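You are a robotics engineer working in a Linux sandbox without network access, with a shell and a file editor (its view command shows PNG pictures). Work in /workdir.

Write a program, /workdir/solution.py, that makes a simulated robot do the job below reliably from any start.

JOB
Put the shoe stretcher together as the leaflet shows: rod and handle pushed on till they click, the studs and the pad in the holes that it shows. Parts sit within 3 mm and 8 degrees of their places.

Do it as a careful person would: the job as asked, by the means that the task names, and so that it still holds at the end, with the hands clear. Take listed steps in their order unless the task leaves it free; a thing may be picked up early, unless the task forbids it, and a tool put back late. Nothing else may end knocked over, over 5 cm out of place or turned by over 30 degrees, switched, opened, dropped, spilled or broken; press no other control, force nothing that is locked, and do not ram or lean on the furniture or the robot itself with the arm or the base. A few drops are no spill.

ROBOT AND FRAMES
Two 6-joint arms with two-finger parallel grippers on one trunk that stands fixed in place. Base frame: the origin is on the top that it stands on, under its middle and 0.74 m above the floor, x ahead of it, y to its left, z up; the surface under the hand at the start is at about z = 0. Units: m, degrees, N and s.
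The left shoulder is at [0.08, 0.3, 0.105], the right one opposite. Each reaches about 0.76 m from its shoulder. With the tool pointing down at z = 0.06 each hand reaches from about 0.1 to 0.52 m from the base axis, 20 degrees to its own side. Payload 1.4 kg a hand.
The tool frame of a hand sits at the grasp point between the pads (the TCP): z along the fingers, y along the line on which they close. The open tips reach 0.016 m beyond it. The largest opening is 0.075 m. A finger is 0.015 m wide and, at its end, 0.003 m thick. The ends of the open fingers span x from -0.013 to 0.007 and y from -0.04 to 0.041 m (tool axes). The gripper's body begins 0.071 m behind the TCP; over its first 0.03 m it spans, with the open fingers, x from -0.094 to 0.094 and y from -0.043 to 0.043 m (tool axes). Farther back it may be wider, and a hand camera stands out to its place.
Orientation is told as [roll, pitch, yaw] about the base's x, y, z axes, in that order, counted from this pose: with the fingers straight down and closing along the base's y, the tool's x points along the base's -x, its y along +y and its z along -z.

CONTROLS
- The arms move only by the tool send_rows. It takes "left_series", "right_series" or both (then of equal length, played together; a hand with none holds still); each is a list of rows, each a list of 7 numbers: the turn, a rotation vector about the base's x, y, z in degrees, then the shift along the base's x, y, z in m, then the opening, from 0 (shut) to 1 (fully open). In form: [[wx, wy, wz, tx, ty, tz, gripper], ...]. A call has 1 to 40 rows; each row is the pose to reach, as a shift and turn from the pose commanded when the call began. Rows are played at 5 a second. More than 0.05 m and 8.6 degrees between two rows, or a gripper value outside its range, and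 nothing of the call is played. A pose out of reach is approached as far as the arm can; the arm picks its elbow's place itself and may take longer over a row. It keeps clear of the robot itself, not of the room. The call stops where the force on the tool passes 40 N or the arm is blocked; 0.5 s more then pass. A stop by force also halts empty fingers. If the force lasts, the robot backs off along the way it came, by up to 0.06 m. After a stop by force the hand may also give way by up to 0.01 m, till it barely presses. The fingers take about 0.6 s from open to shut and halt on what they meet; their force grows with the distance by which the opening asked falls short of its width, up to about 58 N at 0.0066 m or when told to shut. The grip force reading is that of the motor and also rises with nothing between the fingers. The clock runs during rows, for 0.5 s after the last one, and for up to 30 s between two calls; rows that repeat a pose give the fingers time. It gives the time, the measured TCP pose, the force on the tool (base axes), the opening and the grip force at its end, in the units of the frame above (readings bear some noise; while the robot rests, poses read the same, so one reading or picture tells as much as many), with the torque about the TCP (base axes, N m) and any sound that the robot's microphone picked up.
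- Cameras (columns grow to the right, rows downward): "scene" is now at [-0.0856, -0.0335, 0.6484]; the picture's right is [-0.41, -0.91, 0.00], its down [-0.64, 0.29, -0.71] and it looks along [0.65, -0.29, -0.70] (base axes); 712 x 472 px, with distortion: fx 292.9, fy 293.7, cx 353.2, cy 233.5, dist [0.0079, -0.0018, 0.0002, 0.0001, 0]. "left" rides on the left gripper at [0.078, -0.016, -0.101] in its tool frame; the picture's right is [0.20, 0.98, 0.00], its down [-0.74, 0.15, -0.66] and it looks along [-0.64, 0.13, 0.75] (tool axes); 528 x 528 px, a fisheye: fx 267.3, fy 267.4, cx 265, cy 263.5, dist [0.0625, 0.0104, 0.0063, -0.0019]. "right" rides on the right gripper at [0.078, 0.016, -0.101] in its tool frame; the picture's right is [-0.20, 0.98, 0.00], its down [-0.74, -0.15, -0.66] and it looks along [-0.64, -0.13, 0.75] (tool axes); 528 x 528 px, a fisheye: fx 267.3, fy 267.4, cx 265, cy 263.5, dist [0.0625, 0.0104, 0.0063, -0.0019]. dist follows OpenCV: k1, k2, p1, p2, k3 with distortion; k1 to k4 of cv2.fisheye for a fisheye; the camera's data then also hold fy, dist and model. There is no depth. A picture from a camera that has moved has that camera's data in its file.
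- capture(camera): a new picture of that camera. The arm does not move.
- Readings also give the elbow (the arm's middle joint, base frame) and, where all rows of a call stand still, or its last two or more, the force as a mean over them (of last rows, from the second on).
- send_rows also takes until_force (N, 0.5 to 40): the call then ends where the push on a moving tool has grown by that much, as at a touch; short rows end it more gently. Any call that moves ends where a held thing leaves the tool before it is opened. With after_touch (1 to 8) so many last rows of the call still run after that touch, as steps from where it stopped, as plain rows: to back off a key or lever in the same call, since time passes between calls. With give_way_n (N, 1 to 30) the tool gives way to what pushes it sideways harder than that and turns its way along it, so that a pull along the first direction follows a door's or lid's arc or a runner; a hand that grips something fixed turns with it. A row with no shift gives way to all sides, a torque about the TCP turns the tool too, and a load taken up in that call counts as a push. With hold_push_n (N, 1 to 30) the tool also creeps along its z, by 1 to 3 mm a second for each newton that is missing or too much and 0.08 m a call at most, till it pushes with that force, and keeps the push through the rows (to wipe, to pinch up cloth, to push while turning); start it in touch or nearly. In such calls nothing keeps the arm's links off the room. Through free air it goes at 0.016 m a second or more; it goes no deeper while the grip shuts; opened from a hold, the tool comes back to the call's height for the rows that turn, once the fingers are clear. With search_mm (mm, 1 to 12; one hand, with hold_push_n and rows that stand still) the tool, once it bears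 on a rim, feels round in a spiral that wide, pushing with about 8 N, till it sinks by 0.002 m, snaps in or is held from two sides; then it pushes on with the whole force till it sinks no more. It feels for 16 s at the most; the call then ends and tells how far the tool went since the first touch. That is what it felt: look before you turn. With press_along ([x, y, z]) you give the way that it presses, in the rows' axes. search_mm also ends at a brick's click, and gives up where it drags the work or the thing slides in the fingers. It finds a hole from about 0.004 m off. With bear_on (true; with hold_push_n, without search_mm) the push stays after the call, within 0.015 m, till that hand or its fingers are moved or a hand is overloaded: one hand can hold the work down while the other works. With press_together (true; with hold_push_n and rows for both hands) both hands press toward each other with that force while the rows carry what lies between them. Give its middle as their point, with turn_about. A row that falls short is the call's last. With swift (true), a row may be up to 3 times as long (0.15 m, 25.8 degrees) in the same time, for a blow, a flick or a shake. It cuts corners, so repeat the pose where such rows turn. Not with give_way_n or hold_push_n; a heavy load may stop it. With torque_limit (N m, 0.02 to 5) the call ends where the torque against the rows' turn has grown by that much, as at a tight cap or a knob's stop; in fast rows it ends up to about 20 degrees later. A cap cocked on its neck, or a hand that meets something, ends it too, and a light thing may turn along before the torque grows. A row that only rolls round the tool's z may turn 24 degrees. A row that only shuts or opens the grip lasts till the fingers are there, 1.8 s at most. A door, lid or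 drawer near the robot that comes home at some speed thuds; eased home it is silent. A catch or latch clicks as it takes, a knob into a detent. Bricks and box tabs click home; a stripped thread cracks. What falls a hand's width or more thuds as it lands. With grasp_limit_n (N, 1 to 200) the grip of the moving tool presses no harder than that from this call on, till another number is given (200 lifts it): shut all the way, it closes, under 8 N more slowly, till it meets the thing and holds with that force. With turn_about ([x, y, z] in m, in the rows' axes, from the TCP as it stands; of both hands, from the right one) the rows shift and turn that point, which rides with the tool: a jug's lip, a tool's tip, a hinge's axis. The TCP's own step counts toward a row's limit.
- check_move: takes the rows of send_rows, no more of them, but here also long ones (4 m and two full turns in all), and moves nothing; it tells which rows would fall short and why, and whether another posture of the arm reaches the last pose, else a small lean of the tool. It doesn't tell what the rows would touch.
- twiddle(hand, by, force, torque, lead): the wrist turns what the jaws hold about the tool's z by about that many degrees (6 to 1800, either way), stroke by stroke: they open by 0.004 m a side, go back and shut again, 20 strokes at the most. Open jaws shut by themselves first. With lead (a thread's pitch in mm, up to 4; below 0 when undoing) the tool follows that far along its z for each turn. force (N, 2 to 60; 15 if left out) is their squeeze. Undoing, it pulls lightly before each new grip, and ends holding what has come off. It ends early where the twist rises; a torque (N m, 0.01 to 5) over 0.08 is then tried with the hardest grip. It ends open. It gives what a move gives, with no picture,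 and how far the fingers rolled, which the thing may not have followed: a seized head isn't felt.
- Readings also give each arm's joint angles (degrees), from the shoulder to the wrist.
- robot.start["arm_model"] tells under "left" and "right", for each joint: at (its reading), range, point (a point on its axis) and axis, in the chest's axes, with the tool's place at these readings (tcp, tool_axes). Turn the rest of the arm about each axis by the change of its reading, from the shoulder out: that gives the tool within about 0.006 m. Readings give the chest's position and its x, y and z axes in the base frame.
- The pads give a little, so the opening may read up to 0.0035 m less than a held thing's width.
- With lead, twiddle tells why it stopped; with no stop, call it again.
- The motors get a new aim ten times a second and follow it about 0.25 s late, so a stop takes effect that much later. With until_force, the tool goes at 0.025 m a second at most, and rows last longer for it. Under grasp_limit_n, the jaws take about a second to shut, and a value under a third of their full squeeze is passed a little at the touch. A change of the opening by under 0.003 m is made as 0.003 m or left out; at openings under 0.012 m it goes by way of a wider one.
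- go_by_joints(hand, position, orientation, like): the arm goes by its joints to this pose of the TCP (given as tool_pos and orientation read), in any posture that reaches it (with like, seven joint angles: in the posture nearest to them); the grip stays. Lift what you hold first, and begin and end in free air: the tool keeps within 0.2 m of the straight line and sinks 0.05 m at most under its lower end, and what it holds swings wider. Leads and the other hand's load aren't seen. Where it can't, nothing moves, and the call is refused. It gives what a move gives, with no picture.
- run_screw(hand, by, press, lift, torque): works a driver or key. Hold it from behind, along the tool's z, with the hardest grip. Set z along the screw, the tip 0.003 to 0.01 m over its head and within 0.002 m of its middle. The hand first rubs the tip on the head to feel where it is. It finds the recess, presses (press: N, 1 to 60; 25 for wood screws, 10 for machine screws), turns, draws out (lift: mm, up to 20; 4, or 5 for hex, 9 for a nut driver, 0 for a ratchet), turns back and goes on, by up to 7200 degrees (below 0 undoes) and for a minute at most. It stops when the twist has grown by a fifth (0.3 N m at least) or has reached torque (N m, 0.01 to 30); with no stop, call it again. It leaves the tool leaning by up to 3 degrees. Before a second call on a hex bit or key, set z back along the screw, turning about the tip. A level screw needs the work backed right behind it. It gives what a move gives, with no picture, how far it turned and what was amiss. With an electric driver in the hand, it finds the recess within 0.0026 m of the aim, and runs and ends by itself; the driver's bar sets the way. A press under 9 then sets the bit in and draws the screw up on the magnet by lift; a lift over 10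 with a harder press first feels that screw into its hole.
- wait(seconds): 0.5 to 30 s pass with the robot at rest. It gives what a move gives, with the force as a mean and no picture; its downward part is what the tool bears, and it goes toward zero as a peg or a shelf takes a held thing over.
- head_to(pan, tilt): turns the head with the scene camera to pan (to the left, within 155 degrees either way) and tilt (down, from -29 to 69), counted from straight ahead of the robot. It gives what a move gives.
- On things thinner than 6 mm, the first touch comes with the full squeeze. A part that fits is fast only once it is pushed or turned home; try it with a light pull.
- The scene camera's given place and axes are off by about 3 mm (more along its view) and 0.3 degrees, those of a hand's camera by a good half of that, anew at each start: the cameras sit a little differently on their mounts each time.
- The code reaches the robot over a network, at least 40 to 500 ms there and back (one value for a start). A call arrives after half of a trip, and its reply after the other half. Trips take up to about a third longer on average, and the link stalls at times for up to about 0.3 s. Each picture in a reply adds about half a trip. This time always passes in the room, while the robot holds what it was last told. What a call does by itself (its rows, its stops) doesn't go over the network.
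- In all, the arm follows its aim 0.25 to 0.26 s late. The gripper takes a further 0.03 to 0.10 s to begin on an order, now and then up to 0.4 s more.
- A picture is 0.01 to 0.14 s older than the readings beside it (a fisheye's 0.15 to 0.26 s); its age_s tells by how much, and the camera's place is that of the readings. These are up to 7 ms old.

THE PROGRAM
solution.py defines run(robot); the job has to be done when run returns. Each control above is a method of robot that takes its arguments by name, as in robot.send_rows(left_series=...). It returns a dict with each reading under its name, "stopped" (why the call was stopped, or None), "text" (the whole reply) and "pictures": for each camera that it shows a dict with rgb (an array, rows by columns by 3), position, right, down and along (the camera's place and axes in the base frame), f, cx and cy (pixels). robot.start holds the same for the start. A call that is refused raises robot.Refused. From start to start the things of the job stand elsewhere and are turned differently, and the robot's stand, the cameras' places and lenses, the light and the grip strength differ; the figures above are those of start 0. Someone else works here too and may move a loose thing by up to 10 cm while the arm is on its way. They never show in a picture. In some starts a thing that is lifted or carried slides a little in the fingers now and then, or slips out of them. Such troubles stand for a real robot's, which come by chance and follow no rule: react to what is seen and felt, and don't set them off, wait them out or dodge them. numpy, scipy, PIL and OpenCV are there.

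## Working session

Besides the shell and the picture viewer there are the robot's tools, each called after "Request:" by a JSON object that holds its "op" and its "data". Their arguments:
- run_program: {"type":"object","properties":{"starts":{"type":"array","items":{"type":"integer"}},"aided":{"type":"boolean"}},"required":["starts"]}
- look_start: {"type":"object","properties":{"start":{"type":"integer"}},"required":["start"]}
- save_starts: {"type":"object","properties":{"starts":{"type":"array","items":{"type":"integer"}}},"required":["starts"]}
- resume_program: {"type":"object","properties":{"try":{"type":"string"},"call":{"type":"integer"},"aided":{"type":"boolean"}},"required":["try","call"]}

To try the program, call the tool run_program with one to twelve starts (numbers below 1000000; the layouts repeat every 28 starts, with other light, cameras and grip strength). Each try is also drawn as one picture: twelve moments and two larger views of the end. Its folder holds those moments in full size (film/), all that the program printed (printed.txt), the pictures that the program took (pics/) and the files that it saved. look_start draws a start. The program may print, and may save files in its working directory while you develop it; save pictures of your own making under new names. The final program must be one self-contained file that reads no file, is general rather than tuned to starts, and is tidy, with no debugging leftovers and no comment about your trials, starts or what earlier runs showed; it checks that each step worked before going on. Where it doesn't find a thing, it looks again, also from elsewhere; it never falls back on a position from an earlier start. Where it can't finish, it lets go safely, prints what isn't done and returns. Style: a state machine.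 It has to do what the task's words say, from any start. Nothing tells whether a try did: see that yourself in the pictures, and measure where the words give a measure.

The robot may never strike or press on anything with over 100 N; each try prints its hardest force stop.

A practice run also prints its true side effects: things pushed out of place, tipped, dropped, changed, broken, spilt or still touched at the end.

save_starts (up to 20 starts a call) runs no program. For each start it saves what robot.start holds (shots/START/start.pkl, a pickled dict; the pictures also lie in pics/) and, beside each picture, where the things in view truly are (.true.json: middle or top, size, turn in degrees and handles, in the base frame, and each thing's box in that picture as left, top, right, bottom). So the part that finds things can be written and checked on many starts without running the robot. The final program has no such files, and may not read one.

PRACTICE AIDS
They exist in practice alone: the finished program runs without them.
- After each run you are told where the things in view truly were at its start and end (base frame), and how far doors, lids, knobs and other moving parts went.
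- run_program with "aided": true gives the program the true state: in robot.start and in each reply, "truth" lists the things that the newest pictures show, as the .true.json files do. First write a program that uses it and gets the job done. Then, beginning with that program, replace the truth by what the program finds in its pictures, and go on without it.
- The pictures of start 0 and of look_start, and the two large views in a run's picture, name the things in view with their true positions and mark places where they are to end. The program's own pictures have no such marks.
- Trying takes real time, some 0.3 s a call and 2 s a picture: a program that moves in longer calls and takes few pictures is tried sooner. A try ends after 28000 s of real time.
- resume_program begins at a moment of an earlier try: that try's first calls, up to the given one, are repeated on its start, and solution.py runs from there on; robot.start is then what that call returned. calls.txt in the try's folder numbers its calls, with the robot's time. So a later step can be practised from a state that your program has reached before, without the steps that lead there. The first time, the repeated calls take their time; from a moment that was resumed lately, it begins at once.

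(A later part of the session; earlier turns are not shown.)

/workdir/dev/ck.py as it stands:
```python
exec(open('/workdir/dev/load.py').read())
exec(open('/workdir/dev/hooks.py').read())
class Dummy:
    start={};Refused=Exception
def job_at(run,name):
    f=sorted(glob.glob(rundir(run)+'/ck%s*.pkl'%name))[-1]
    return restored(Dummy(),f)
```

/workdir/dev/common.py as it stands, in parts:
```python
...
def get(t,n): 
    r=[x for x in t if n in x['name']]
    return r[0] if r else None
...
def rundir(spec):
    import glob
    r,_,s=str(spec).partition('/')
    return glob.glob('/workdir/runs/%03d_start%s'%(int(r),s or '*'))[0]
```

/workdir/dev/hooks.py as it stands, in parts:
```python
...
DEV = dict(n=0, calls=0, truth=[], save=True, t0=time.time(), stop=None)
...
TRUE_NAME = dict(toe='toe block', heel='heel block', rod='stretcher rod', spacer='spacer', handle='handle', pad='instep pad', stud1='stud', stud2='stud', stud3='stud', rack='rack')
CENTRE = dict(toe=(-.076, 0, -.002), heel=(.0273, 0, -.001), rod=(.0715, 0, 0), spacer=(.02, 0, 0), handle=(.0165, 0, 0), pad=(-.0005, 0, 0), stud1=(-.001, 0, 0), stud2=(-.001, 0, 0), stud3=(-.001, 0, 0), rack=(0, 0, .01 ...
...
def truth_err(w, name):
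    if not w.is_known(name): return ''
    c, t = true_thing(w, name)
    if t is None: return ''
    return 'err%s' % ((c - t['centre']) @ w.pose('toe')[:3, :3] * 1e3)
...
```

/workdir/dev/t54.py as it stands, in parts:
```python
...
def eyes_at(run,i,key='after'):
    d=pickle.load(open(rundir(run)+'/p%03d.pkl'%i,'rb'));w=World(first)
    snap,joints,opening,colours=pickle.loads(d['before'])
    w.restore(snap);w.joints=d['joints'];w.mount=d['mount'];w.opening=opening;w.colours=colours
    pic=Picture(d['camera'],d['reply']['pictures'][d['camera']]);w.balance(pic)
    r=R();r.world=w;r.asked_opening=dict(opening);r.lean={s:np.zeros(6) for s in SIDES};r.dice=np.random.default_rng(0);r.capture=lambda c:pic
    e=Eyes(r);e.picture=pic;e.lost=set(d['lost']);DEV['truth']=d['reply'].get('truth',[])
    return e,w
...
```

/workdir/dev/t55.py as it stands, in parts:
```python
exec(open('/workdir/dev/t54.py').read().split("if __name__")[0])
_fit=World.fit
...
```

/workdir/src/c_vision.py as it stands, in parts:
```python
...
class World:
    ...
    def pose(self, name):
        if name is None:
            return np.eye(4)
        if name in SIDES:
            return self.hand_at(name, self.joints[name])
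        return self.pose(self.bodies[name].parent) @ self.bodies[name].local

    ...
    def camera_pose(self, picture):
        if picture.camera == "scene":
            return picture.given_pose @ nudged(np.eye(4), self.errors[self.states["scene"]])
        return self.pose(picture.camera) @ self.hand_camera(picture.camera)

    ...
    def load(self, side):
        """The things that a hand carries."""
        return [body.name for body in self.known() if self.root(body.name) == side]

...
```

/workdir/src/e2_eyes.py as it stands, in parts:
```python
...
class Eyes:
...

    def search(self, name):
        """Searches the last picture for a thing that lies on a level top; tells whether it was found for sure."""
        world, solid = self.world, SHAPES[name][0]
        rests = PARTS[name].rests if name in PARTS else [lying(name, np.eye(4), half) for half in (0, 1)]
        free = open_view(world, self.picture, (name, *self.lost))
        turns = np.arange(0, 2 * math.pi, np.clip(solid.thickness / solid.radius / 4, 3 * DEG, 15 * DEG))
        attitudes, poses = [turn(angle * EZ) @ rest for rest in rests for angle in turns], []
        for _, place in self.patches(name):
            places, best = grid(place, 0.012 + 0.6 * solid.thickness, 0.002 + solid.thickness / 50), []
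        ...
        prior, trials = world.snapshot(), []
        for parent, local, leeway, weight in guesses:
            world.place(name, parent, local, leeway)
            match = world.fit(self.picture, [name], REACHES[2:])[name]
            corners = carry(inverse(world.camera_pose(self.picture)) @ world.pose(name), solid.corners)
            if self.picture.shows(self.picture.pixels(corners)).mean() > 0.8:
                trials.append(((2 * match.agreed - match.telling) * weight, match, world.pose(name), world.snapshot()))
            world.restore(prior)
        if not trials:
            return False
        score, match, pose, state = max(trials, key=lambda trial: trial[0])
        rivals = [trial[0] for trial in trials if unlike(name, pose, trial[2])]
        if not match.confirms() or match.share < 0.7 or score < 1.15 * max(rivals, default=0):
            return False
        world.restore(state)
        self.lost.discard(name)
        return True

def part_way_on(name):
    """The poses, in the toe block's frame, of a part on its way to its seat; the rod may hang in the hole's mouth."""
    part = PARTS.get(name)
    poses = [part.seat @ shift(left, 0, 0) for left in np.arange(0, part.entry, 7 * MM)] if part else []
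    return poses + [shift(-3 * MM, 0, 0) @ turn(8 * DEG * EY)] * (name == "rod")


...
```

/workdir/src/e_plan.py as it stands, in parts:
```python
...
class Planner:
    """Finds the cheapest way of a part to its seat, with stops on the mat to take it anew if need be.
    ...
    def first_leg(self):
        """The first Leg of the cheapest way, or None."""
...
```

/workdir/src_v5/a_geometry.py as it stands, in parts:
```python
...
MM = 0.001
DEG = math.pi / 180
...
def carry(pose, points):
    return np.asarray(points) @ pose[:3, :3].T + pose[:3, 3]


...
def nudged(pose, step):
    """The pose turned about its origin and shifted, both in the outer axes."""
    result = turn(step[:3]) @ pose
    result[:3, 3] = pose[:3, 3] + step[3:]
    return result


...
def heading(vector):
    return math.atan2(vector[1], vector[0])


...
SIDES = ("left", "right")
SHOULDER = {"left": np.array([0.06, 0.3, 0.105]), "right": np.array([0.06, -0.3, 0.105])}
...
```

View /workdir/v/a.png

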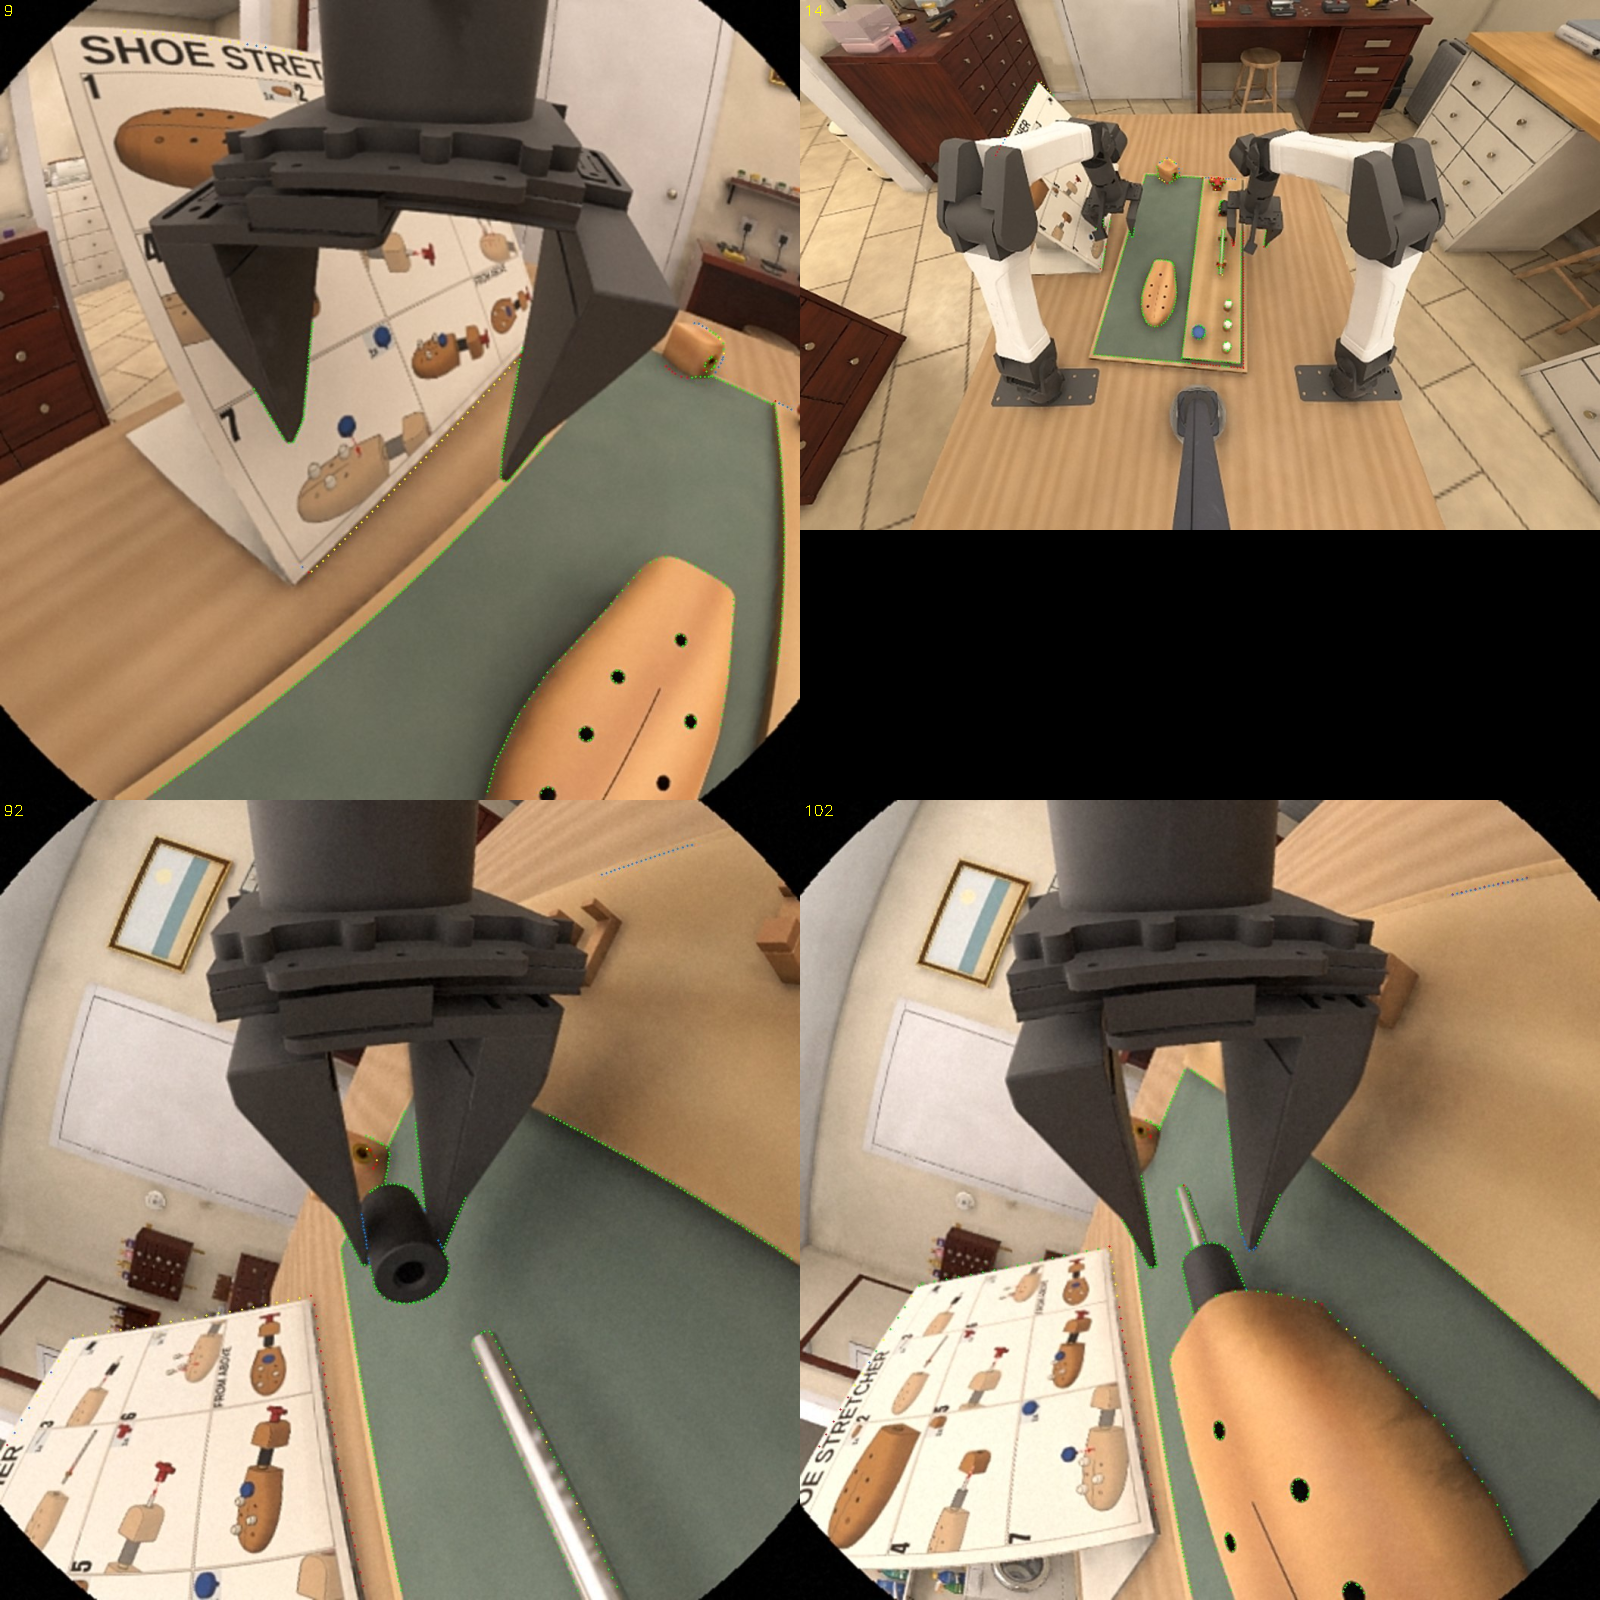

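```bash
cd /workdir && cat > dev/t63.py <<'E'
exec(open('/workdir/dev/ck.py').read())
import sys
job,st=job_at('29/511','276_PLAN');w=job.world; name='heel'
d=pickle.load(open(rundir('29/511')+'/p102.pkl','rb'))
for f in sorted(glob.glob(rundir('29/511')+'/p*.pkl'))[::12]:
    d=pickle.load(open(f,'rb'))
    print(f[-8:],[(x['centre'],x['yaw']) for x in d['reply'].get('truth',[]) if 'heel' in x['name'] or 'board' in x['name']])
print(carry(w.pose(name),CENTRE[name]), w.pose('board')[:3,3])
s=pickle.load(open('/workdir/shots/7/start.pkl','rb'))
import json
print([x for x in json.load(open(glob.glob('/workdir/shots/7/pics/*scene*.true.json')[0]))] if 0 else '')
base=w.bodies[name].local.copy()
for dx,dy,a in ((0,0,0),(-.005,0,0),(-.01,0,0),(-.01,-.01,0),(-.015,-.015,0),(0,0,10),(0,0,-10),(-.01,-.01,10),(-.01,-.01,-10)):
    w.bodies[name].local=nudged(base,np.array([0,0,a*DEG,dx,dy,0]))
    print(dx,dy,a); Planner(w,name).first_leg()
E
python3 dev/t63.py 2>&1 | cut -c1-200
```

```text
p001.pkl [([0.781, 0.065, 0.032], -136.0), ([0.488, 0.019, 0.005], -7.0)]
p013.pkl [([0.781, 0.065, 0.032], -136.0), ([0.488, 0.019, 0.005], -7.0)]
p025.pkl [([0.688, 0.079, 0.032], -136.0), ([0.395, 0.031, 0.005], -6.0)]
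p037.pkl [([0.688, 0.079, 0.032], -136.0), ([0.395, 0.031, 0.005], -6.0)]
p049.pkl [([0.688, 0.079, 0.032], -136.0), ([0.395, 0.031, 0.005], -6.0)]
p061.pkl [([0.688, 0.079, 0.032], -136.0), ([0.395, 0.031, 0.005], -6.0)]
p073.pkl [([0.688, 0.079, 0.032], -136.0), ([0.395, 0.031, 0.005], -6.0)]
p085.pkl [([0.688, 0.079, 0.032], -136.0), ([0.395, 0.031, 0.005], -6.0)]
p097.pkl [([0.688, 0.079, 0.032], -136.0), ([0.395, 0.031, 0.005], -6.0)]
[0.7 0.1 0. ] [0.4 0.  0. ]

0 0 0
   plan cost inf
-0.005 0 0
   plan cost inf
-0.01 0 0
   plan cost inf
-0.01 -0.01 0
   plan cost inf
-0.015 -0.015 0
   plan cost 16.8
      left c 2.6 g 0.5 [27.2  0.  11. ] tilt 50 q [-17  66  34  37  22  23] at [275.1  83.4] yaw -131
      left c 0.8 g 0.5 [27.2  0.  11. ] tilt 50 q [-19  45  69  40  44  52] at [156.6  36.1] yaw -165
      right c 0.9 g 3.0 [24.  0. 12.] tilt 36 q [ 25  47  70  36 -23 108] at [156.6  36.1] yaw -165
      right c 1.2 g 3.0 [24.  0. 12.] tilt 60 q [41 43 80 -4 -1  0] at [116.4 123.6] yaw -60
      left c 0.9 g 0.3 [20.  0. 13.] tilt 25 q [-17  49  51  66  20  47] at [116.4 123.6] yaw -60
      left c 0.6 g 0.3 [20.  0. 13.] tilt 25 q [-36  20  97  43 -10 -24] at [-28.   36.9] yaw -3
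0 0 10
   plan cost inf
0 0 -10
   plan cost 25.9
      left c 4.5 g 0.5 [27.2  0.  11. ] tilt 60 q [-12  64  43  24  38  29] at [290.1  98.4] yaw -141
      left c 1.9 g 0.5 [27.2  0.  11. ] tilt 30 q [-29  61  46  64 -27 116] at [209.3  95.7] yaw 135
      left c 1.8 g 1.7 [27.2  0.  11. ] tilt 50 q [-27  57  50  50 -44 -55] at [209.3  95.7] yaw 135
      left c 1.9 g 1.7 [27.2  0.  11. ] tilt 40 q [-13  60  48  68  41 -98] at [157.2  29. ] yaw 180
      right c 1.1 g 1.7 [27.2  0.  11. ] tilt 50 q [ 27  49  61  37 -39 -43] at [157.2  29. ] yaw 180
      right c 1.3 g 1.7 [27.2  0.  11. ] tilt 40 q [ 37  58  49  62 -38 108] at [-23.6  96.4] yaw 30
      left c 0.1 g 0.0 [20.  0.  2.] tilt 20 q [-27  21  97  52 -15 -48] at [-23.6  96.4] yaw 30
      left c 0.3 g 0.0 [20.  0.  2.] tilt 20 q [-35  25  93  48  -8 -24] at [-28.   36.9] yaw -3
-0.01 -0.01 10
   plan cost 16.7
      left c 2.5 g 0.5 [27.2  0.  11. ] tilt 50 q [-18  66  34  34  14  15] at [280.1  88.4] yaw -121
      left c 0.8 g 0.5 [27.2  0.  11. ] tilt 50 q [-19  45  69  40  44  52] at [156.6  36.1] yaw -165
      right c 0.9 g 3.0 [24.  0. 12.] tilt 36 q [ 25  47  70  36 -23 108] at [156.6  36.1] yaw -165
      right c 1.2 g 3.0 [24.  0. 12.] tilt 60 q [41 43 80 -4 -1  0] at [116.4 123.6] yaw -60
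      left c 0.9 g 0.3 [20.  0. 13.] tilt 25 q [-17  49  51  66  20  47] at [116.4 123.6] yaw -60
      left c 0.6 g 0.3 [20.  0. 13.] tilt 25 q [-36  20  97  43 -10 -24] at [-28.   36.9] yaw -3
-0.01 -0.01 -10
   plan cost inf
```

```bash
cd /workdir && for d in runs/*_start7 runs/*_start14; do echo $d $(grep -E '^[A-Z_]+ ' $d/printed.txt | tail -1) $(tail -1 $d/printed.txt | cut -c1-60); done; cat > dev/t64.py <<'E'
exec(open('/workdir/dev/load.py').read())
import json
for s in range(28):
    f=glob.glob('/workdir/shots/%d/pics/*scene*.true.json'%s)[0]
    t=json.load(open(f)); t=t if isinstance(t,list) else t.get('things',t)
    h=[x for x in t if 'heel' in x['name']]; b=[x for x in t if 'board' in x['name']]
    if not h or not b: print(s,'?'); continue
    h,b=h[0],b[0]
    c=np.array(h['centre']); a=b['yaw']*DEG
    rel=(c-b['centre'])[:2]@np.array([[math.cos(a),-math.sin(a)],[math.sin(a),math.cos(a)]])
    print(s,b['centre'][:2],b['yaw'],'heel',h['centre'],h['yaw'],h.get('size'),'rel',(rel/MM).round(),'dist',[round(float(np.linalg.norm((c-SHOULDER[k])[:2])),3) for k in SIDES])
E
python3 dev/t64.py; grep -n -A22 'def heel_solid\|"heel"' src/b2_parts.py | head -60
```

```text
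runs/024_start7 F 20.0 hand [-68.9 15.1 -2.9] board [487. 19. 5.] -6.0 <run_path>.Trouble: the left hand can't reach its goal
runs/025_start7 DEV STOP DEV STOP
runs/026_start7 FINISH toe [call 590, 2183 s, clock 1303] The shoe stretcher is put together.
runs/027_start14 DEV STOP DEV STOP
0 [0.446, -0.302] -45.0 heel [0.661, -0.442, 0.032] -80.0 [0.055, 0.052, 0.046] rel [251.  53.] dist [0.955, 0.618]
1 [0.427, -0.172] -50.0 heel [0.635, -0.334, 0.032] 152.0 [0.055, 0.052, 0.046] rel [258.  55.] dist [0.856, 0.576]
2 [0.347, -0.219] -47.0 heel [0.604, -0.36, 0.032] 131.0 [0.055, 0.052, 0.046] rel [278.  92.] dist [0.855, 0.547]
3 [0.3, -0.35] -90.0 heel [0.346, -0.627, 0.032] -163.0 [0.055, 0.052, 0.046] rel [277.  46.] dist [0.97, 0.434]
4 [0.5, 0.05] 0.0 heel [0.724, 0.117, 0.032] -45.0 [0.055, 0.052, 0.046] rel [224.  67.] dist [0.689, 0.784]
5 [0.389, -0.106] -45.0 heel [0.612, -0.279, 0.032] -93.0 [0.055, 0.052, 0.046] rel [280.  35.] dist [0.8, 0.552]
6 [0.424, -0.212] -45.0 heel [0.65, -0.306, 0.032] 9.0 [0.055, 0.052, 0.046] rel [226.  93.] dist [0.846, 0.59]
7 [0.488, 0.019] -7.0 heel [0.781, 0.065, 0.032] -136.0 [0.055, 0.052, 0.046] rel [285.  81.] dist [0.758, 0.808]
8 [0.456, -0.178] -45.0 heel [0.691, -0.323, 0.032] -155.0 [0.055, 0.052, 0.046] rel [269.  64.] dist [0.887, 0.631]
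9 [0.467, -0.319] -44.0 heel [0.687, -0.411, 0.032] 152.0 [0.055, 0.052, 0.046] rel [222.  87.] dist [0.948, 0.637]
10 [0.389, -0.177] -45.0 heel [0.593, -0.333, 0.032] 67.0 [0.055, 0.052, 0.046] rel [255.  34.] dist [0.828, 0.534]
11 [0.421, -0.205] -45.0 heel [0.667, -0.338, 0.032] 161.0 [0.055, 0.052, 0.046] rel [268.  80.] dist [0.881, 0.608]
12 [0.5, 0.05] 0.0 heel [0.735, 0.09, 0.032] 0.0 [0.055, 0.052, 0.046] rel [235.  40.] dist [0.707, 0.78]
13 [0.39, -0.254] -47.0 heel [0.633, -0.398, 0.032] -93.0 [0.055, 0.052, 0.046] rel [271.  80.] dist [0.903, 0.581]
14 [0.476, 0.016] -7.0 heel [0.738, 0.081, 0.032] 165.0 [0.055, 0.052, 0.046] rel [252.  96.] dist [0.712, 0.778]
15 [0.385, -0.242] -44.0 heel [0.589, -0.416, 0.032] 41.0 [0.055, 0.052, 0.046] rel [268.  17.] dist [0.89, 0.542]
16 [0.407, -0.194] -44.0 heel [0.691, -0.319, 0.032] 9.0 [0.055, 0.052, 0.046] rel [291. 107.] dist [0.884, 0.631]
17 [0.3, -0.34] -90.0 heel [0.397, -0.581, 0.032] -159.0 [0.055, 0.052, 0.046] rel [241.  97.] dist [0.943, 0.439]
18 [0.389, -0.247] -45.0 heel [0.609, -0.342, 0.032] -105.0 [0.055, 0.052, 0.046] rel [223.  88.] dist [0.845, 0.551]
19 [0.424, -0.283] -45.0 heel [0.629, -0.392, 0.032] -140.0 [0.055, 0.052, 0.046] rel [222.  68.] dist [0.896, 0.576]
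20 [0.4, 0.05] 0.0 heel [0.684, 0.166, 0.032] 76.0 [0.055, 0.052, 0.046] rel [284. 116.] dist [0.638, 0.779]
21 [0.454, -0.31] -44.0 heel [0.663, -0.477, 0.032] 145.0 [0.055, 0.052, 0.046] rel [266.  25.] dist [0.984, 0.628]
22 [0.376, -0.248] -48.0 heel [0.615, -0.369, 0.032] -80.0 [0.055, 0.052, 0.046] rel [250.  97.] dist [0.869, 0.559]
23 [0.464, -0.192] -48.0 heel [0.66, -0.38, 0.032] 50.0 [0.055, 0.052, 0.046] rel [271.  20.] dist [0.907, 0.605]
24 [0.3, -0.35] -90.0 heel [0.372, -0.612, 0.032] -70.0 [0.055, 0.052, 0.046] rel [262.  72.] dist [0.964, 0.441]
25 [0.4, 0.05] 0.0 heel [0.687, 0.126, 0.032] 128.0 [0.055, 0.052, 0.046] rel [287.  76.] dist [0.651, 0.758]
26 [0.45, -0.322] -46.0 heel [0.693, -0.44, 0.032] 127.0 [0.055, 0.052, 0.046] rel [254.  93.] dist [0.974, 0.648]
27 [0.4, 0.05] 0.0 heel [0.673, 0.111, 0.032] 158.0 [0.055, 0.052, 0.046] rel [273.  61.] dist [0.641, 0.738]
46:def heel_solids():
47-    outline = [(0.7, 24.87), (2, 25.66), (30, 26.15), (38, 25.17), (44, 22.81), (49, 19.13), (52, 14.36), (53.8, 7.32)]
48-    levels = [(0, 1), (3.35, 0), (43, 0), (46, 3.23)]  # height, and how far its edges are rounded off there
49-    corners = [[27.25 + (x - 27.25) * (1 - inset / 27), sign * y * (1 - inset / 26), z - AXIS_HEIGHT]
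50-               for x, y in outline for sign in (1, -1) for z, inset in levels]
51-    return ([Solid(corners, "beech", roughness=0.3, samples=120)]
52-            + [Solid(lathe([(x, 9.07), (x + 0.45, 9.07)]), "brass", opaque=False) for x in (0, 53.9)])
53-
54-
55-def rod_solids():
56-    band = lathe([(0, 1), (143, 1)], 16) * [1, 3.8, 2.9] + [0, 0, 1.1]
57-    return [Solid(band, "steel", roughness=0.3, samples=120, blur=1.0, upright=True),
58-            Solid(lathe([(20.55, 7.78), (26.5, 7.78)]), "brass"), Solid(lathe([(0, 4), (143, 4)], 12))]
59-
60-
61-def handle_solids():
62-    bar = lathe([(-26.3, 4.7), (-25.3, 5.7), (25.3, 5.7), (26.3, 4.7)], 20)
63-    return [Solid(lathe([(0, 8.86), (32.6, 8.86)]), "red"), Solid(carry(frame(EY, EZ, (25.75, 0, 0)), bar), "red")]
64-
65-
66-def button_solids(colour, *head):
67-    return [Solid(lathe(head), colour), Solid(lathe([(-13, 2.3), (0, 2.3)], 12), colour, roughness=0.2)]
68-
--
72:    "heel": heel_solids(), "rod": rod_solids(), "spacer": [Solid(lathe([(0, 11.8), (39.5, 11.8)]), "black")],
73-    "handle": handle_solids(),
74-    **{name: button_solids("white in shade", (0, 7.96), (6.08, 7.96), (9.11, 6.94), (10.74, 2.93))
75-       for name in ("stud1", "stud2", "stud3")},
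76-    "pad": button_solids("blue", (0, 13.72), (7.29, 13.72), (10.17, 10.83), (11.8, 5)),
77-}
78-
79-
80-def finger_solids(sign):
81-    tip = np.vstack([box((6.23, -5.69), (0, 2.75), (15.35,)), box((6.3, -31.69), (0.79, 8.02), (-14,))])
82-    root = np.vstack([box((6.4, -31.8), (0.69, 8.12), (-13,)), box((7, -62), (0, 26), (-50,)),
83-                      box((7, -88), (0, 26), (-72,))])
84-    return [Solid(tip * [1, sign, 1], "finger", margin=1), Solid(root * [1, sign, 1], "finger", margin=2, samples=0)]
85-
86-
87-FINGERS = {sign: finger_solids(sign) for sign in (1, -1)}
88-PALM = Solid(box((7, -90), (-46, 46), (-61, -95)), margin=2)
89-NECK = Solid(carry(shift(-44, 0, 0) @ UP, lathe([(-200, 31), (-90, 31)], 12)), margin=2)
90-CAMERA_BLOCK = Solid(box((-11.5, 11.5), (-11.5, 11.5), (-24, 0)), margin=3)
91-LIMBS = [Solid(lathe([(-40, radius), (length / MM + 40, radius)], 8), margin=10)
92-         for length, radius in ((0.105, 50), (UPPER_ARM, 50), (FOREARM, 45), (WRIST, 45))]
93-HAND_CAMERA = {side: frame((0.203 * sign, 0.979, 0), (-0.643, 0.133 * sign, 0.754), (0.078, -0.016 * sign, -0.101))
94-               for side, sign in (("left", 1), ("right", -1))}
```

```bash
cd /workdir && cat dev/t54.py; cat dev/load.py; cat dev/common.py | head -40
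```

```text
exec(open('/workdir/dev/ck.py').read())
first=pickle.load(open('/workdir/shots/0/start.pkl','rb'))
class R: pass
def eyes_at(run,i,key='after'):
    d=pickle.load(open(rundir(run)+'/p%03d.pkl'%i,'rb'));w=World(first)
    snap,joints,opening,colours=pickle.loads(d['before'])
    w.restore(snap);w.joints=d['joints'];w.mount=d['mount'];w.opening=opening;w.colours=colours
    pic=Picture(d['camera'],d['reply']['pictures'][d['camera']]);w.balance(pic)
    r=R();r.world=w;r.asked_opening=dict(opening);r.lean={s:np.zeros(6) for s in SIDES};r.dice=np.random.default_rng(0);r.capture=lambda c:pic
    e=Eyes(r);e.picture=pic;e.lost=set(d['lost']);DEV['truth']=d['reply'].get('truth',[])
    return e,w
if __name__=='__main__':
  for a in sys.argv[1:]:
    run,i,name=a.split(':');e,w=eyes_at(run,int(i));t=time.time()
    ok=_search(e,name);print(a,ok,truth_err(w,name),'%.0fs'%(time.time()-t))
import sys,glob,pickle,json,time,os
sys.path.insert(0,'/workdir/dev')
for _f in ['/workdir/src/%s.py'%f for f in ['a_geometry','b_shapes','b2_parts','b3_parts','c_vision','c2_search','d_motion','e_plan','e2_eyes','f_job']]: os.path.exists(_f) and exec(compile(open(_f).read(),_f,'exec'))
from common import pk,bgr,mont,lab,crop,get,rundir
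from common import load as load_start
np.set_printoptions(suppress=True,linewidth=200,precision=2)
def overlay(w,pic,names=None,k=2,show=('rack',)):
    im=cv2.resize(np.ascontiguousarray(pic.raw[...,::-1].astype(np.uint8)),None,fx=k,fy=k,interpolation=cv2.INTER_CUBIC)
    cam=w.camera_pose(pic)
    for o in w.outlines(pic,names or [b.name for b in w.known()]+['left','right']):
        off,sure=w.measure(pic,o,np.zeros((len(o.points),len(w.cov))),2.5)
        for p,a,s in zip(pic.pixels(carry(inverse(cam),o.points)),off,sure):
            cv2.circle(im,tuple(int(round(v*k+(k-1)/2)) for v in p),1 if k>1 else 0,(0,255,0) if s>0 and abs(a)<1 else (0,255,255) if s>0 else (255,128,0) if s<0 else (0,0,255),-1)
    for n,so,P in w.placed_solids(pic.camera):
        if so.colour is None and n in show:
            for p in pic.pixels(carry(inverse(cam)@P,so.outline(carry(inverse(P),cam[:3,3]),.008)[0])):cv2.circle(im,tuple(int(round(v*k+(k-1)/2)) for v in p),0,(255,0,255),-1)
    return im[::-1,::-1] if pic.fisheye else im

def seed(w,truth):
    b=get(truth,'board');w.place('board',None,shift(*b['centre'][:2],.009)@turn(EZ*b['yaw']*DEG),[0,0,.5*DEG,3*MM,3*MM,0])
    flat=[.1*DEG,.1*DEG,1*DEG,1*MM,1*MM,.1*MM]
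    w.place('rack','board',shift(0,-.09,0),flat);w.place('toe','board',shift(-.069,.0405,.024),flat)
    h=get(truth,'heel');w.place('heel',None,shift(*h['centre'][:2],.033)@turn(EZ*h['yaw']*DEG)@shift(-.0275,0,0),[0]*6);w.attach('heel','board');w.place('heel','board',w.bodies['heel'].local,np.array(flat)*[1,1,2,2,2,1])
    s=[.5*DEG]*3+[1*MM,1*MM,.5*MM]
    w.place('rod','rack',shift(-.0865,-.009,.024),s);w.place('spacer','rack',shift(.115,-.009,.026),s);w.place('handle','rack',shift(.222,.015,.025),s)
    for i,u in enumerate((-.26,-.212,-.164)):w.place('stud%d'%(i+1),'rack',shift(u,-.03,.0235)@UP,s)
    w.place('pad','rack',shift(-.235,.03,.0235)@UP,s)
import json,pickle,numpy as np,cv2
def project(cam,P):
    P=np.asarray(P,float).reshape(-1,3)-np.asarray(cam['position'])
    x=P@np.asarray(cam['right']);y=P@np.asarray(cam['down']);z=P@np.asarray(cam['along'])
    k=cam['dist']
    if cam['model']=='fisheye':
        r=np.hypot(x,y);th=np.arctan2(r,z);t2=th*th
        td=th*(1+t2*(k[0]+t2*(k[1]+t2*(k[2]+t2*k[3]))))
        s=td/np.maximum(r,1e-12);a=x*s;b=y*s
    else:
        a=x/z;b=y/z;r2=a*a+b*b;d=1+r2*(k[0]+r2*(k[1]+r2*k[4]))
        a,b=a*d+2*k[2]*a*b+k[3]*(r2+2*a*a),b*d+k[2]*(r2+2*b*b)+2*k[3]*a*b
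    return np.c_[cam['f']*a+cam['cx'],cam['fy']*b+cam['cy']]
def warp(cam,img,O,U,V,ur,vr,res):
    u=np.arange(ur[0],ur[1],res);v=np.arange(vr[0],vr[1],res)
    uu,vv=np.meshgrid(u,v)
    P=np.asarray(O)+uu[...,None]*np.asarray(U)+vv[...,None]*np.asarray(V)
    px=project(cam,P).reshape(len(v),len(u),2).astype(np.float32)
    return cv2.remap(img,px[...,0],px[...,1],cv2.INTER_CUBIC)
def load(s):
    d=pickle.load(open(f'shots/{s}/start.pkl','rb'))
    t=json.load(open(f'shots/{s}/pics/000_scene.true.json'))['things']
    return d,t
def get(t,n): 
    r=[x for x in t if n in x['name']]
    return r[0] if r else None
def pk(f): return pickle.load(open(f,'rb'))
def bgr(c): return np.ascontiguousarray(c['rgb'][...,::-1])
def mont(ims,n,f='v/a.png'):
    h=max(i.shape[0] for i in ims);w=max(i.shape[1] for i in ims)
    ims=[cv2.copyMakeBorder(i if i.ndim==3 else cv2.cvtColor(i,cv2.COLOR_GRAY2BGR),0,h-i.shape[0],0,w-i.shape[1],cv2.BORDER_CONSTANT) for i in ims]
    while len(ims)%n: ims.append(np.zeros_like(ims[0]))
    cv2.imwrite(f,np.vstack([np.hstack(ims[i:i+n]) for i in range(0,len(ims),n)]))
def lab(im,t):
    im=np.ascontiguousarray(im);cv2.putText(im,str(t),(3,15),0,.5,(0,255,255),1);return im
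def crop(im,x0,y0,x1,y1,k=3):
    return cv2.resize(im[y0:y1,x0:x1],None,fx=k,fy=k,interpolation=cv2.INTER_CUBIC)


def rundir(spec):
```

```bash
cd /workdir && cat > dev/t65.py <<'E'
import sys
args=sys.argv[1:]; sys.argv=sys.argv[:1]
exec(open('/workdir/dev/t54.py').read())
import textwrap,inspect
src=open('/workdir/src/e2_eyes.py').read()
a=src.index('    def search(self'); b=src.index('def part_way_on')
code=textwrap.dedent(src[a:b]).replace("    if not trials:","    for t in sorted(trials,key=lambda t:-t[0])[:7]: print('  %.1f %.2f/%d'%(t[0],t[1].share,t[1].telling),carry(t[2],CENTRE[name])/MM,'yaw %.0f'%(heading(t[2][:3,0])/DEG),'up',t[2][2,:3])\n    if not trials:")
exec(code)
for a in args:
    run,i,name=a.split(':');e,w=eyes_at(run,int(i));t=time.time()
    print('truth',[(x['centre'],x['yaw']) for x in DEV['truth'] if TRUE_NAME[name] in x['name']], 'cam',w.camera_pose(e.picture)[:3,3]/MM)
    ok=search(e,name);print(a,ok,truth_err(w,name),'%.0fs'%(time.time()-t))
E
python3 dev/t65.py 29/511:7:heel 29/511:9:heel; python3 dev/m.py 29/511 6 7 8 9
```

```text
truth [([0.781, 0.065, 0.032], -136.0)] cam [503.9 143.4  82.2]
  0.7 0.51/41 [873.2  25.1  23.1] yaw -145 up [-0. -0. -1.]
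  -1.4 0.47/36 [868.7  27.4  25.7] yaw -135 up [-0. -1. -0.]
  -2.8 0.45/38 [913.2  48.5  22.9] yaw 136 up [-0. -0. -1.]
  -9.1 0.43/91 [740.9  80.1  35.1] yaw 55 up [ 0. -1.  0.]
  -13.3 0.42/119 [736.7  81.   35.3] yaw -5 up [ 0. -1. -0.]
  -13.3 0.26/39 [884.8  48.6  25.8] yaw 43 up [-0.  1. -0.]
  -14.0 0.40/96 [734.2  83.2  35.4] yaw 54 up [ 0.  1. -0.]
29/511:7:heel False  4s
truth [([0.781, 0.065, 0.032], -136.0)] cam [277.  139.  193.9]
  11.9 0.77/31 [766.8  66.   35.1] yaw -134 up [-0. -1. -0.]
  9.1 0.70/33 [774.9  65.5  35.4] yaw 54 up [ 0. -1.  0.]
  8.4 0.70/30 [767.1  65.2  35.1] yaw -134 up [-0.  1.  0.]
  4.9 0.61/33 [769.6  66.1  35.3] yaw 145 up [ 0. -1. -0.]
  3.5 0.58/31 [770.6  67.3  35.3] yaw 143 up [0. 1. 0.]
  1.4 0.53/34 [774.1  66.   35.5] yaw 46 up [ 0.  1. -0.]
  -2.1 0.45/33 [774.3  66.6  32.2] yaw 55 up [ 0. -0. -1.]
29/511:9:heel True err[-14.2  -0.6   3.1] 4s
```

View /workdir/v/a.png

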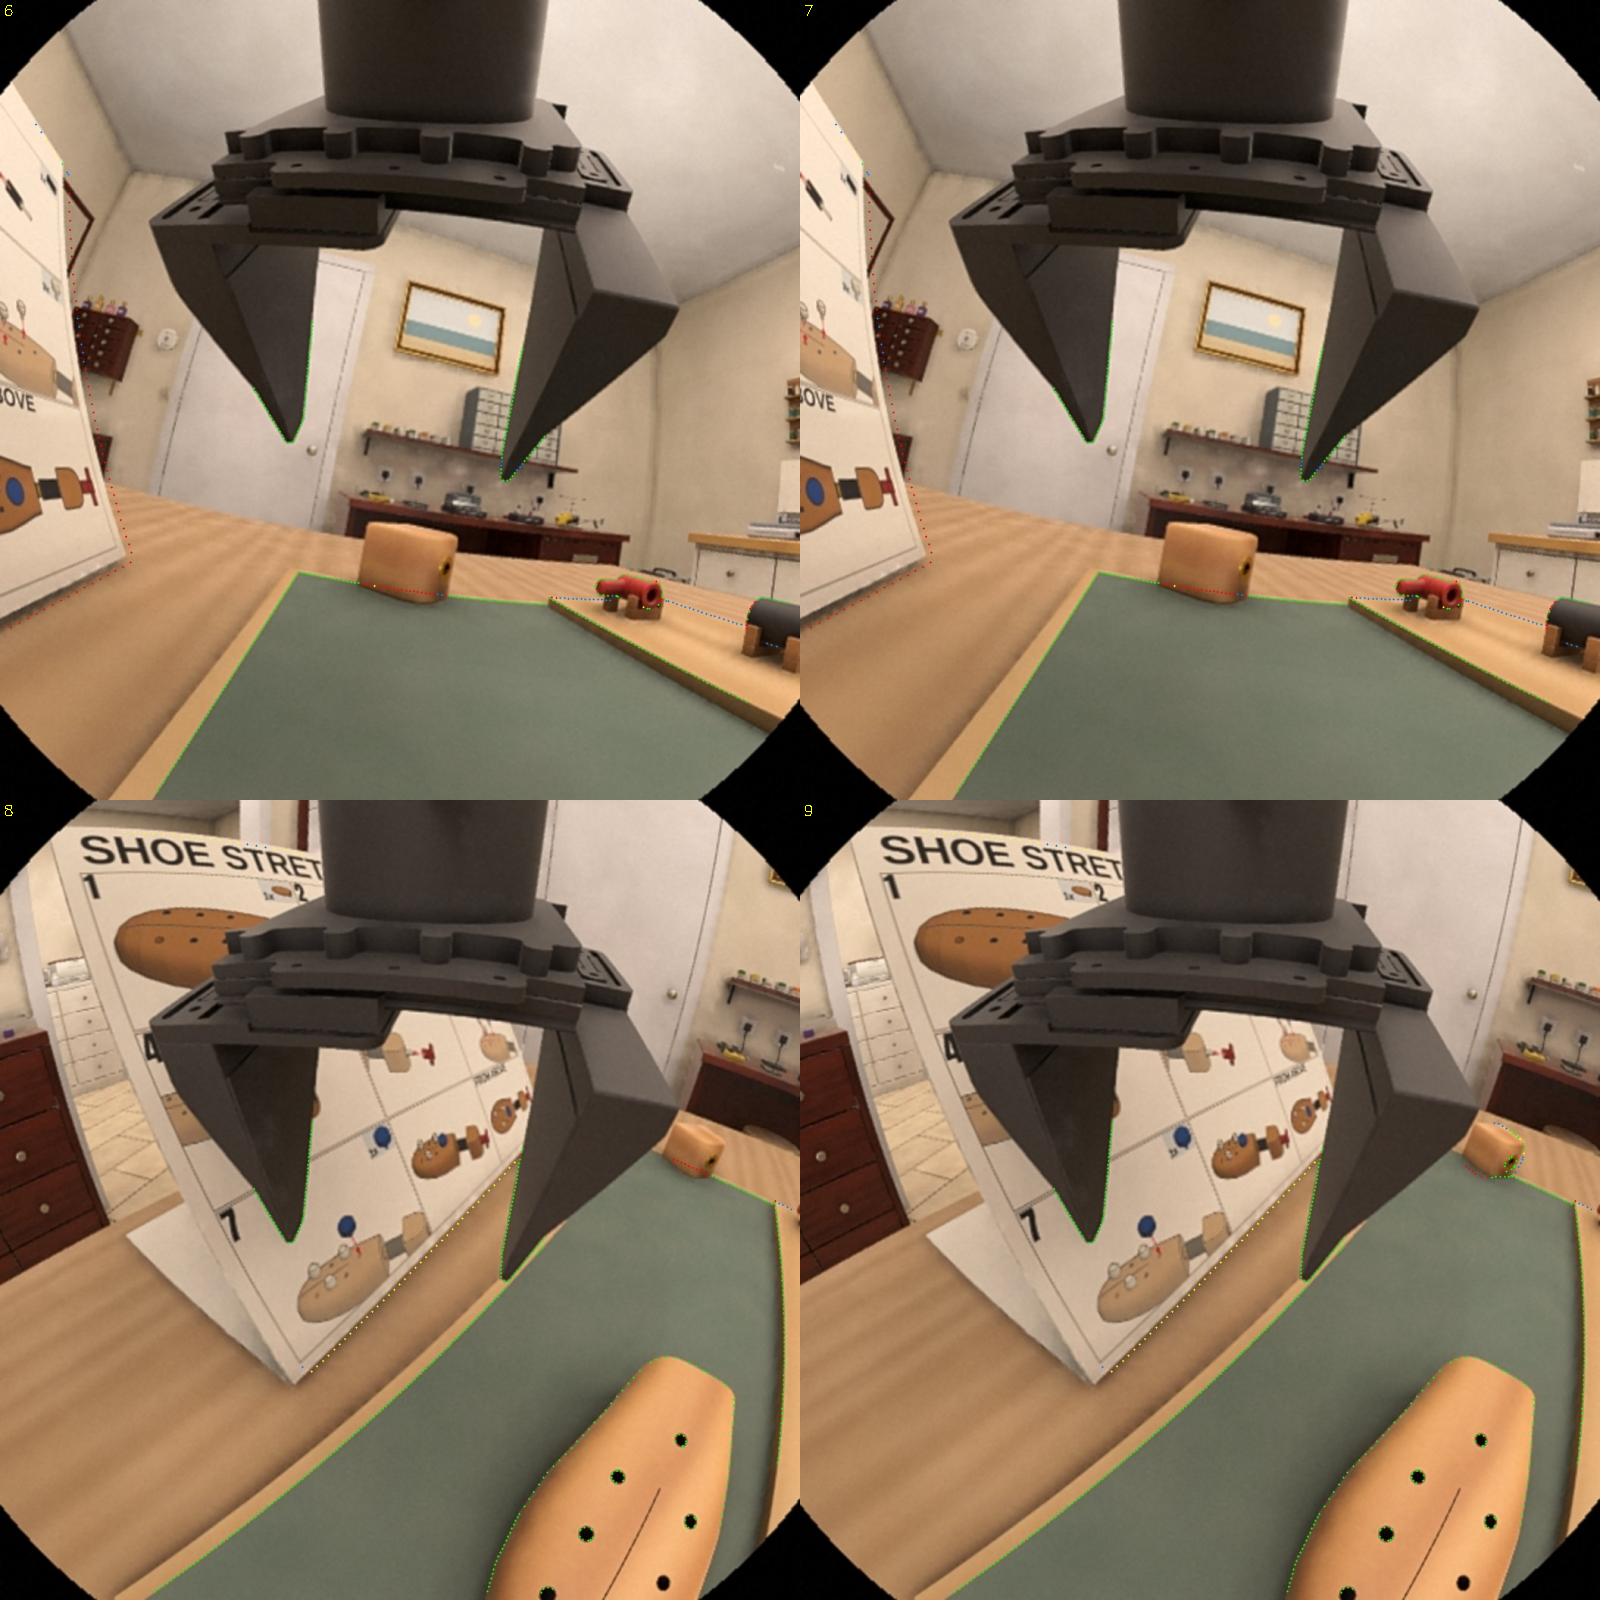

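```bash
cd /workdir && cp -r src src_v6 && cat src/c2_search.py
```

```text
# ---------------------------------------------------------------- searching a picture

def grid(centre, radius, step):
    """Level places within a radius of a centre."""
    line = np.arange(-math.floor(radius / step), math.floor(radius / step) + 1) * step
    offsets = box(line, line, (0,))
    return centre + offsets[np.linalg.norm(offsets, axis=1) <= radius]


def open_view(world, picture, names):
    """1 where the picture may show the named things, 0 where the robot or another known thing is."""
    result = np.ones(picture.raw.shape[:2], np.uint8)
    to_camera = inverse(world.camera_pose(picture))
    for owner, solid, pose in world.placed_solids(picture.camera):
        if owner not in (*names, "board", "rack") and solid.opaque:
            points = carry(to_camera @ pose, solid.outline(inverse(to_camera @ pose)[:3, 3], 0.01)[0])
            points = points[points[:, 2] > 0.2 * np.linalg.norm(points, axis=1)]
            if len(points) > 2:
                cv2.fillConvexPoly(result, cv2.convexHull(np.round(picture.pixels(points)).astype(np.int32)), 0)
    pixels = np.stack(np.meshgrid(*map(np.arange, picture.size)), -1)
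    return (result * picture.shows(pixels, border=0)).astype(np.float32)


def score_poses(world, picture, free, name, attitudes, places, blur):
    """Tries a thing in each attitude (rows) at each place (columns).

    The score is the length of outline, in pixels, that has the thing's colour inside and not outside.
    `blur` (m) is how far from the outline the colours are looked at.
    """
    camera = world.camera_pose(picture)
    to_camera, middle = inverse(camera), places.mean(0)
    colours = {solid.colour for solid in SHAPES[name]} - {None, "hole"}
    masks = {colour: (picture.mask(colour) - 0.5) * free for colour in colours}
    result = np.zeros((len(attitudes), len(places)))
    for attitude, scores in zip(attitudes, result):
        own = [(name, *entry) for entry in part_solids(name, shift(middle) @ attitude)]
        for _, solid, pose in own:
            if solid.colour in masks and solid.samples:
                spacing = max(solid.radius / 6, 1.5 * MM) / np.linalg.norm(middle - camera[:3, 3])
                points, normals = solid.outline(carry(inverse(pose), camera[:3, 3]), spacing)
                points, normals = carry(pose, points), normals @ pose[:3, :3].T
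                shown = ~world.hidden(points, camera[:3, 3], own, name, solid)
                for side in (-1, 1) if shown.any() else ():
                    probes = (points + side * min(blur, solid.thickness / 2) * normals)[shown]
                    pixels = picture.pixels(carry(to_camera, probes + (places - middle)[:, None]))
                    values = sample(masks[solid.colour], pixels) * picture.shows(pixels, border=0)
                    scores -= side * spacing * picture.focal[0] * values.sum(1)
    return result


def find_board(world, picture):
    """The board's rough pose, from a view of the top from above: the greenest area is the mat."""
    step = 0.006
    xs, ys = np.arange(-0.2, 1.0, step), np.arange(-0.9, 0.9, step)
    places = box(xs, ys, (MAT_HEIGHT,)).reshape(len(xs), len(ys), 3)
    pixels = picture.pixels(carry(inverse(world.camera_pose(picture)), places))
    free = sample(open_view(world, picture, ()), pixels) > 0.9
    colours = sample(cv2.medianBlur(picture.raw, 5), pixels)
    green = np.log((colours[..., 1] + 4) / (colours[..., 0] + 4))
    greenest = free & (green >= np.percentile(green[free], 97.5))
    picture.balance(np.median(colours[greenest], axis=0))
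    mat = ((sample(picture.mask("mat"), pixels) - 0.5) * free).astype(np.float32)
    offsets = box(*[np.arange(-60, 61) * step] * 2, (0,)).reshape(121, 121, 3)
    best = (0, None)
    for yaw in np.arange(0, 360, 3) * DEG:
        u, v, _ = np.moveaxis(offsets @ turn(yaw * EZ)[:3, :3], -1, 0)
        template = 2.0 * ((abs(u) < 0.29) & (v > -0.03) & (v < 0.157)) - ((abs(u) < 0.32) & (abs(v) < 0.18))
        template -= 2.0 * (np.hypot((u + 0.144) / 0.076, (v - 0.04) / 0.039) < 1)
        scores = cv2.filter2D(mat, -1, template.astype(np.float32), borderType=cv2.BORDER_CONSTANT) * step ** 2
        if scores.max() > best[0]:
            best = (scores.max(), shift(places.reshape(-1, 3)[scores.argmax()]) @ turn(yaw * EZ))
    return best[1] if best[0] > 0.04 else None


def floor_under(world, point):
    """The point straight below on the rack, the mat or the table."""
    for name, solid in (("rack", SHAPES["rack"][0]), ("board", SHAPES["board"][1])):
        if (np.abs(carry(inverse(world.pose(name)), point)) <= solid.corners.max(0))[:2].all():
            return np.array([*point[:2], MAT_HEIGHT + RACK_HEIGHT * (name == "rack")])
    return point * [1, 1, 0]


def likely_places(world, picture, free, solid, count):
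    """(strength, place) of the patches on and round the board that look most like a solid's colour and size."""
    step, size = 0.003, np.ptp(solid.corners, axis=0).prod() ** (1 / 3)
    us, vs = np.arange(-0.45, 0.45, step), np.arange(-0.33, 0.3, step)
    places = carry(world.pose("board"), box(us, vs, (size / 2,))).reshape(len(us), len(vs), 3)
    pixels = picture.pixels(carry(inverse(world.camera_pose(picture)), places))
    seen = sample(free, pixels) * picture.shows(pixels)
    colour = sample(picture.mask(solid.colour), pixels) * seen

    def mean(spread):
        values, weights = (cv2.GaussianBlur(image, (0, 0), spread / step) for image in (colour, seen))
        return values / np.maximum(weights, 0.5)

    contrast = mean(size / 3) - mean(size)
    peaks = (contrast >= cv2.dilate(contrast, np.ones((int(2 * size / step),) * 2))) & (contrast > 0.08)
    order = np.argsort(-contrast[peaks])[:count]
    return [(strength, floor_under(world, place)) for strength, place in zip(contrast[peaks][order], places[peaks][order])]
```

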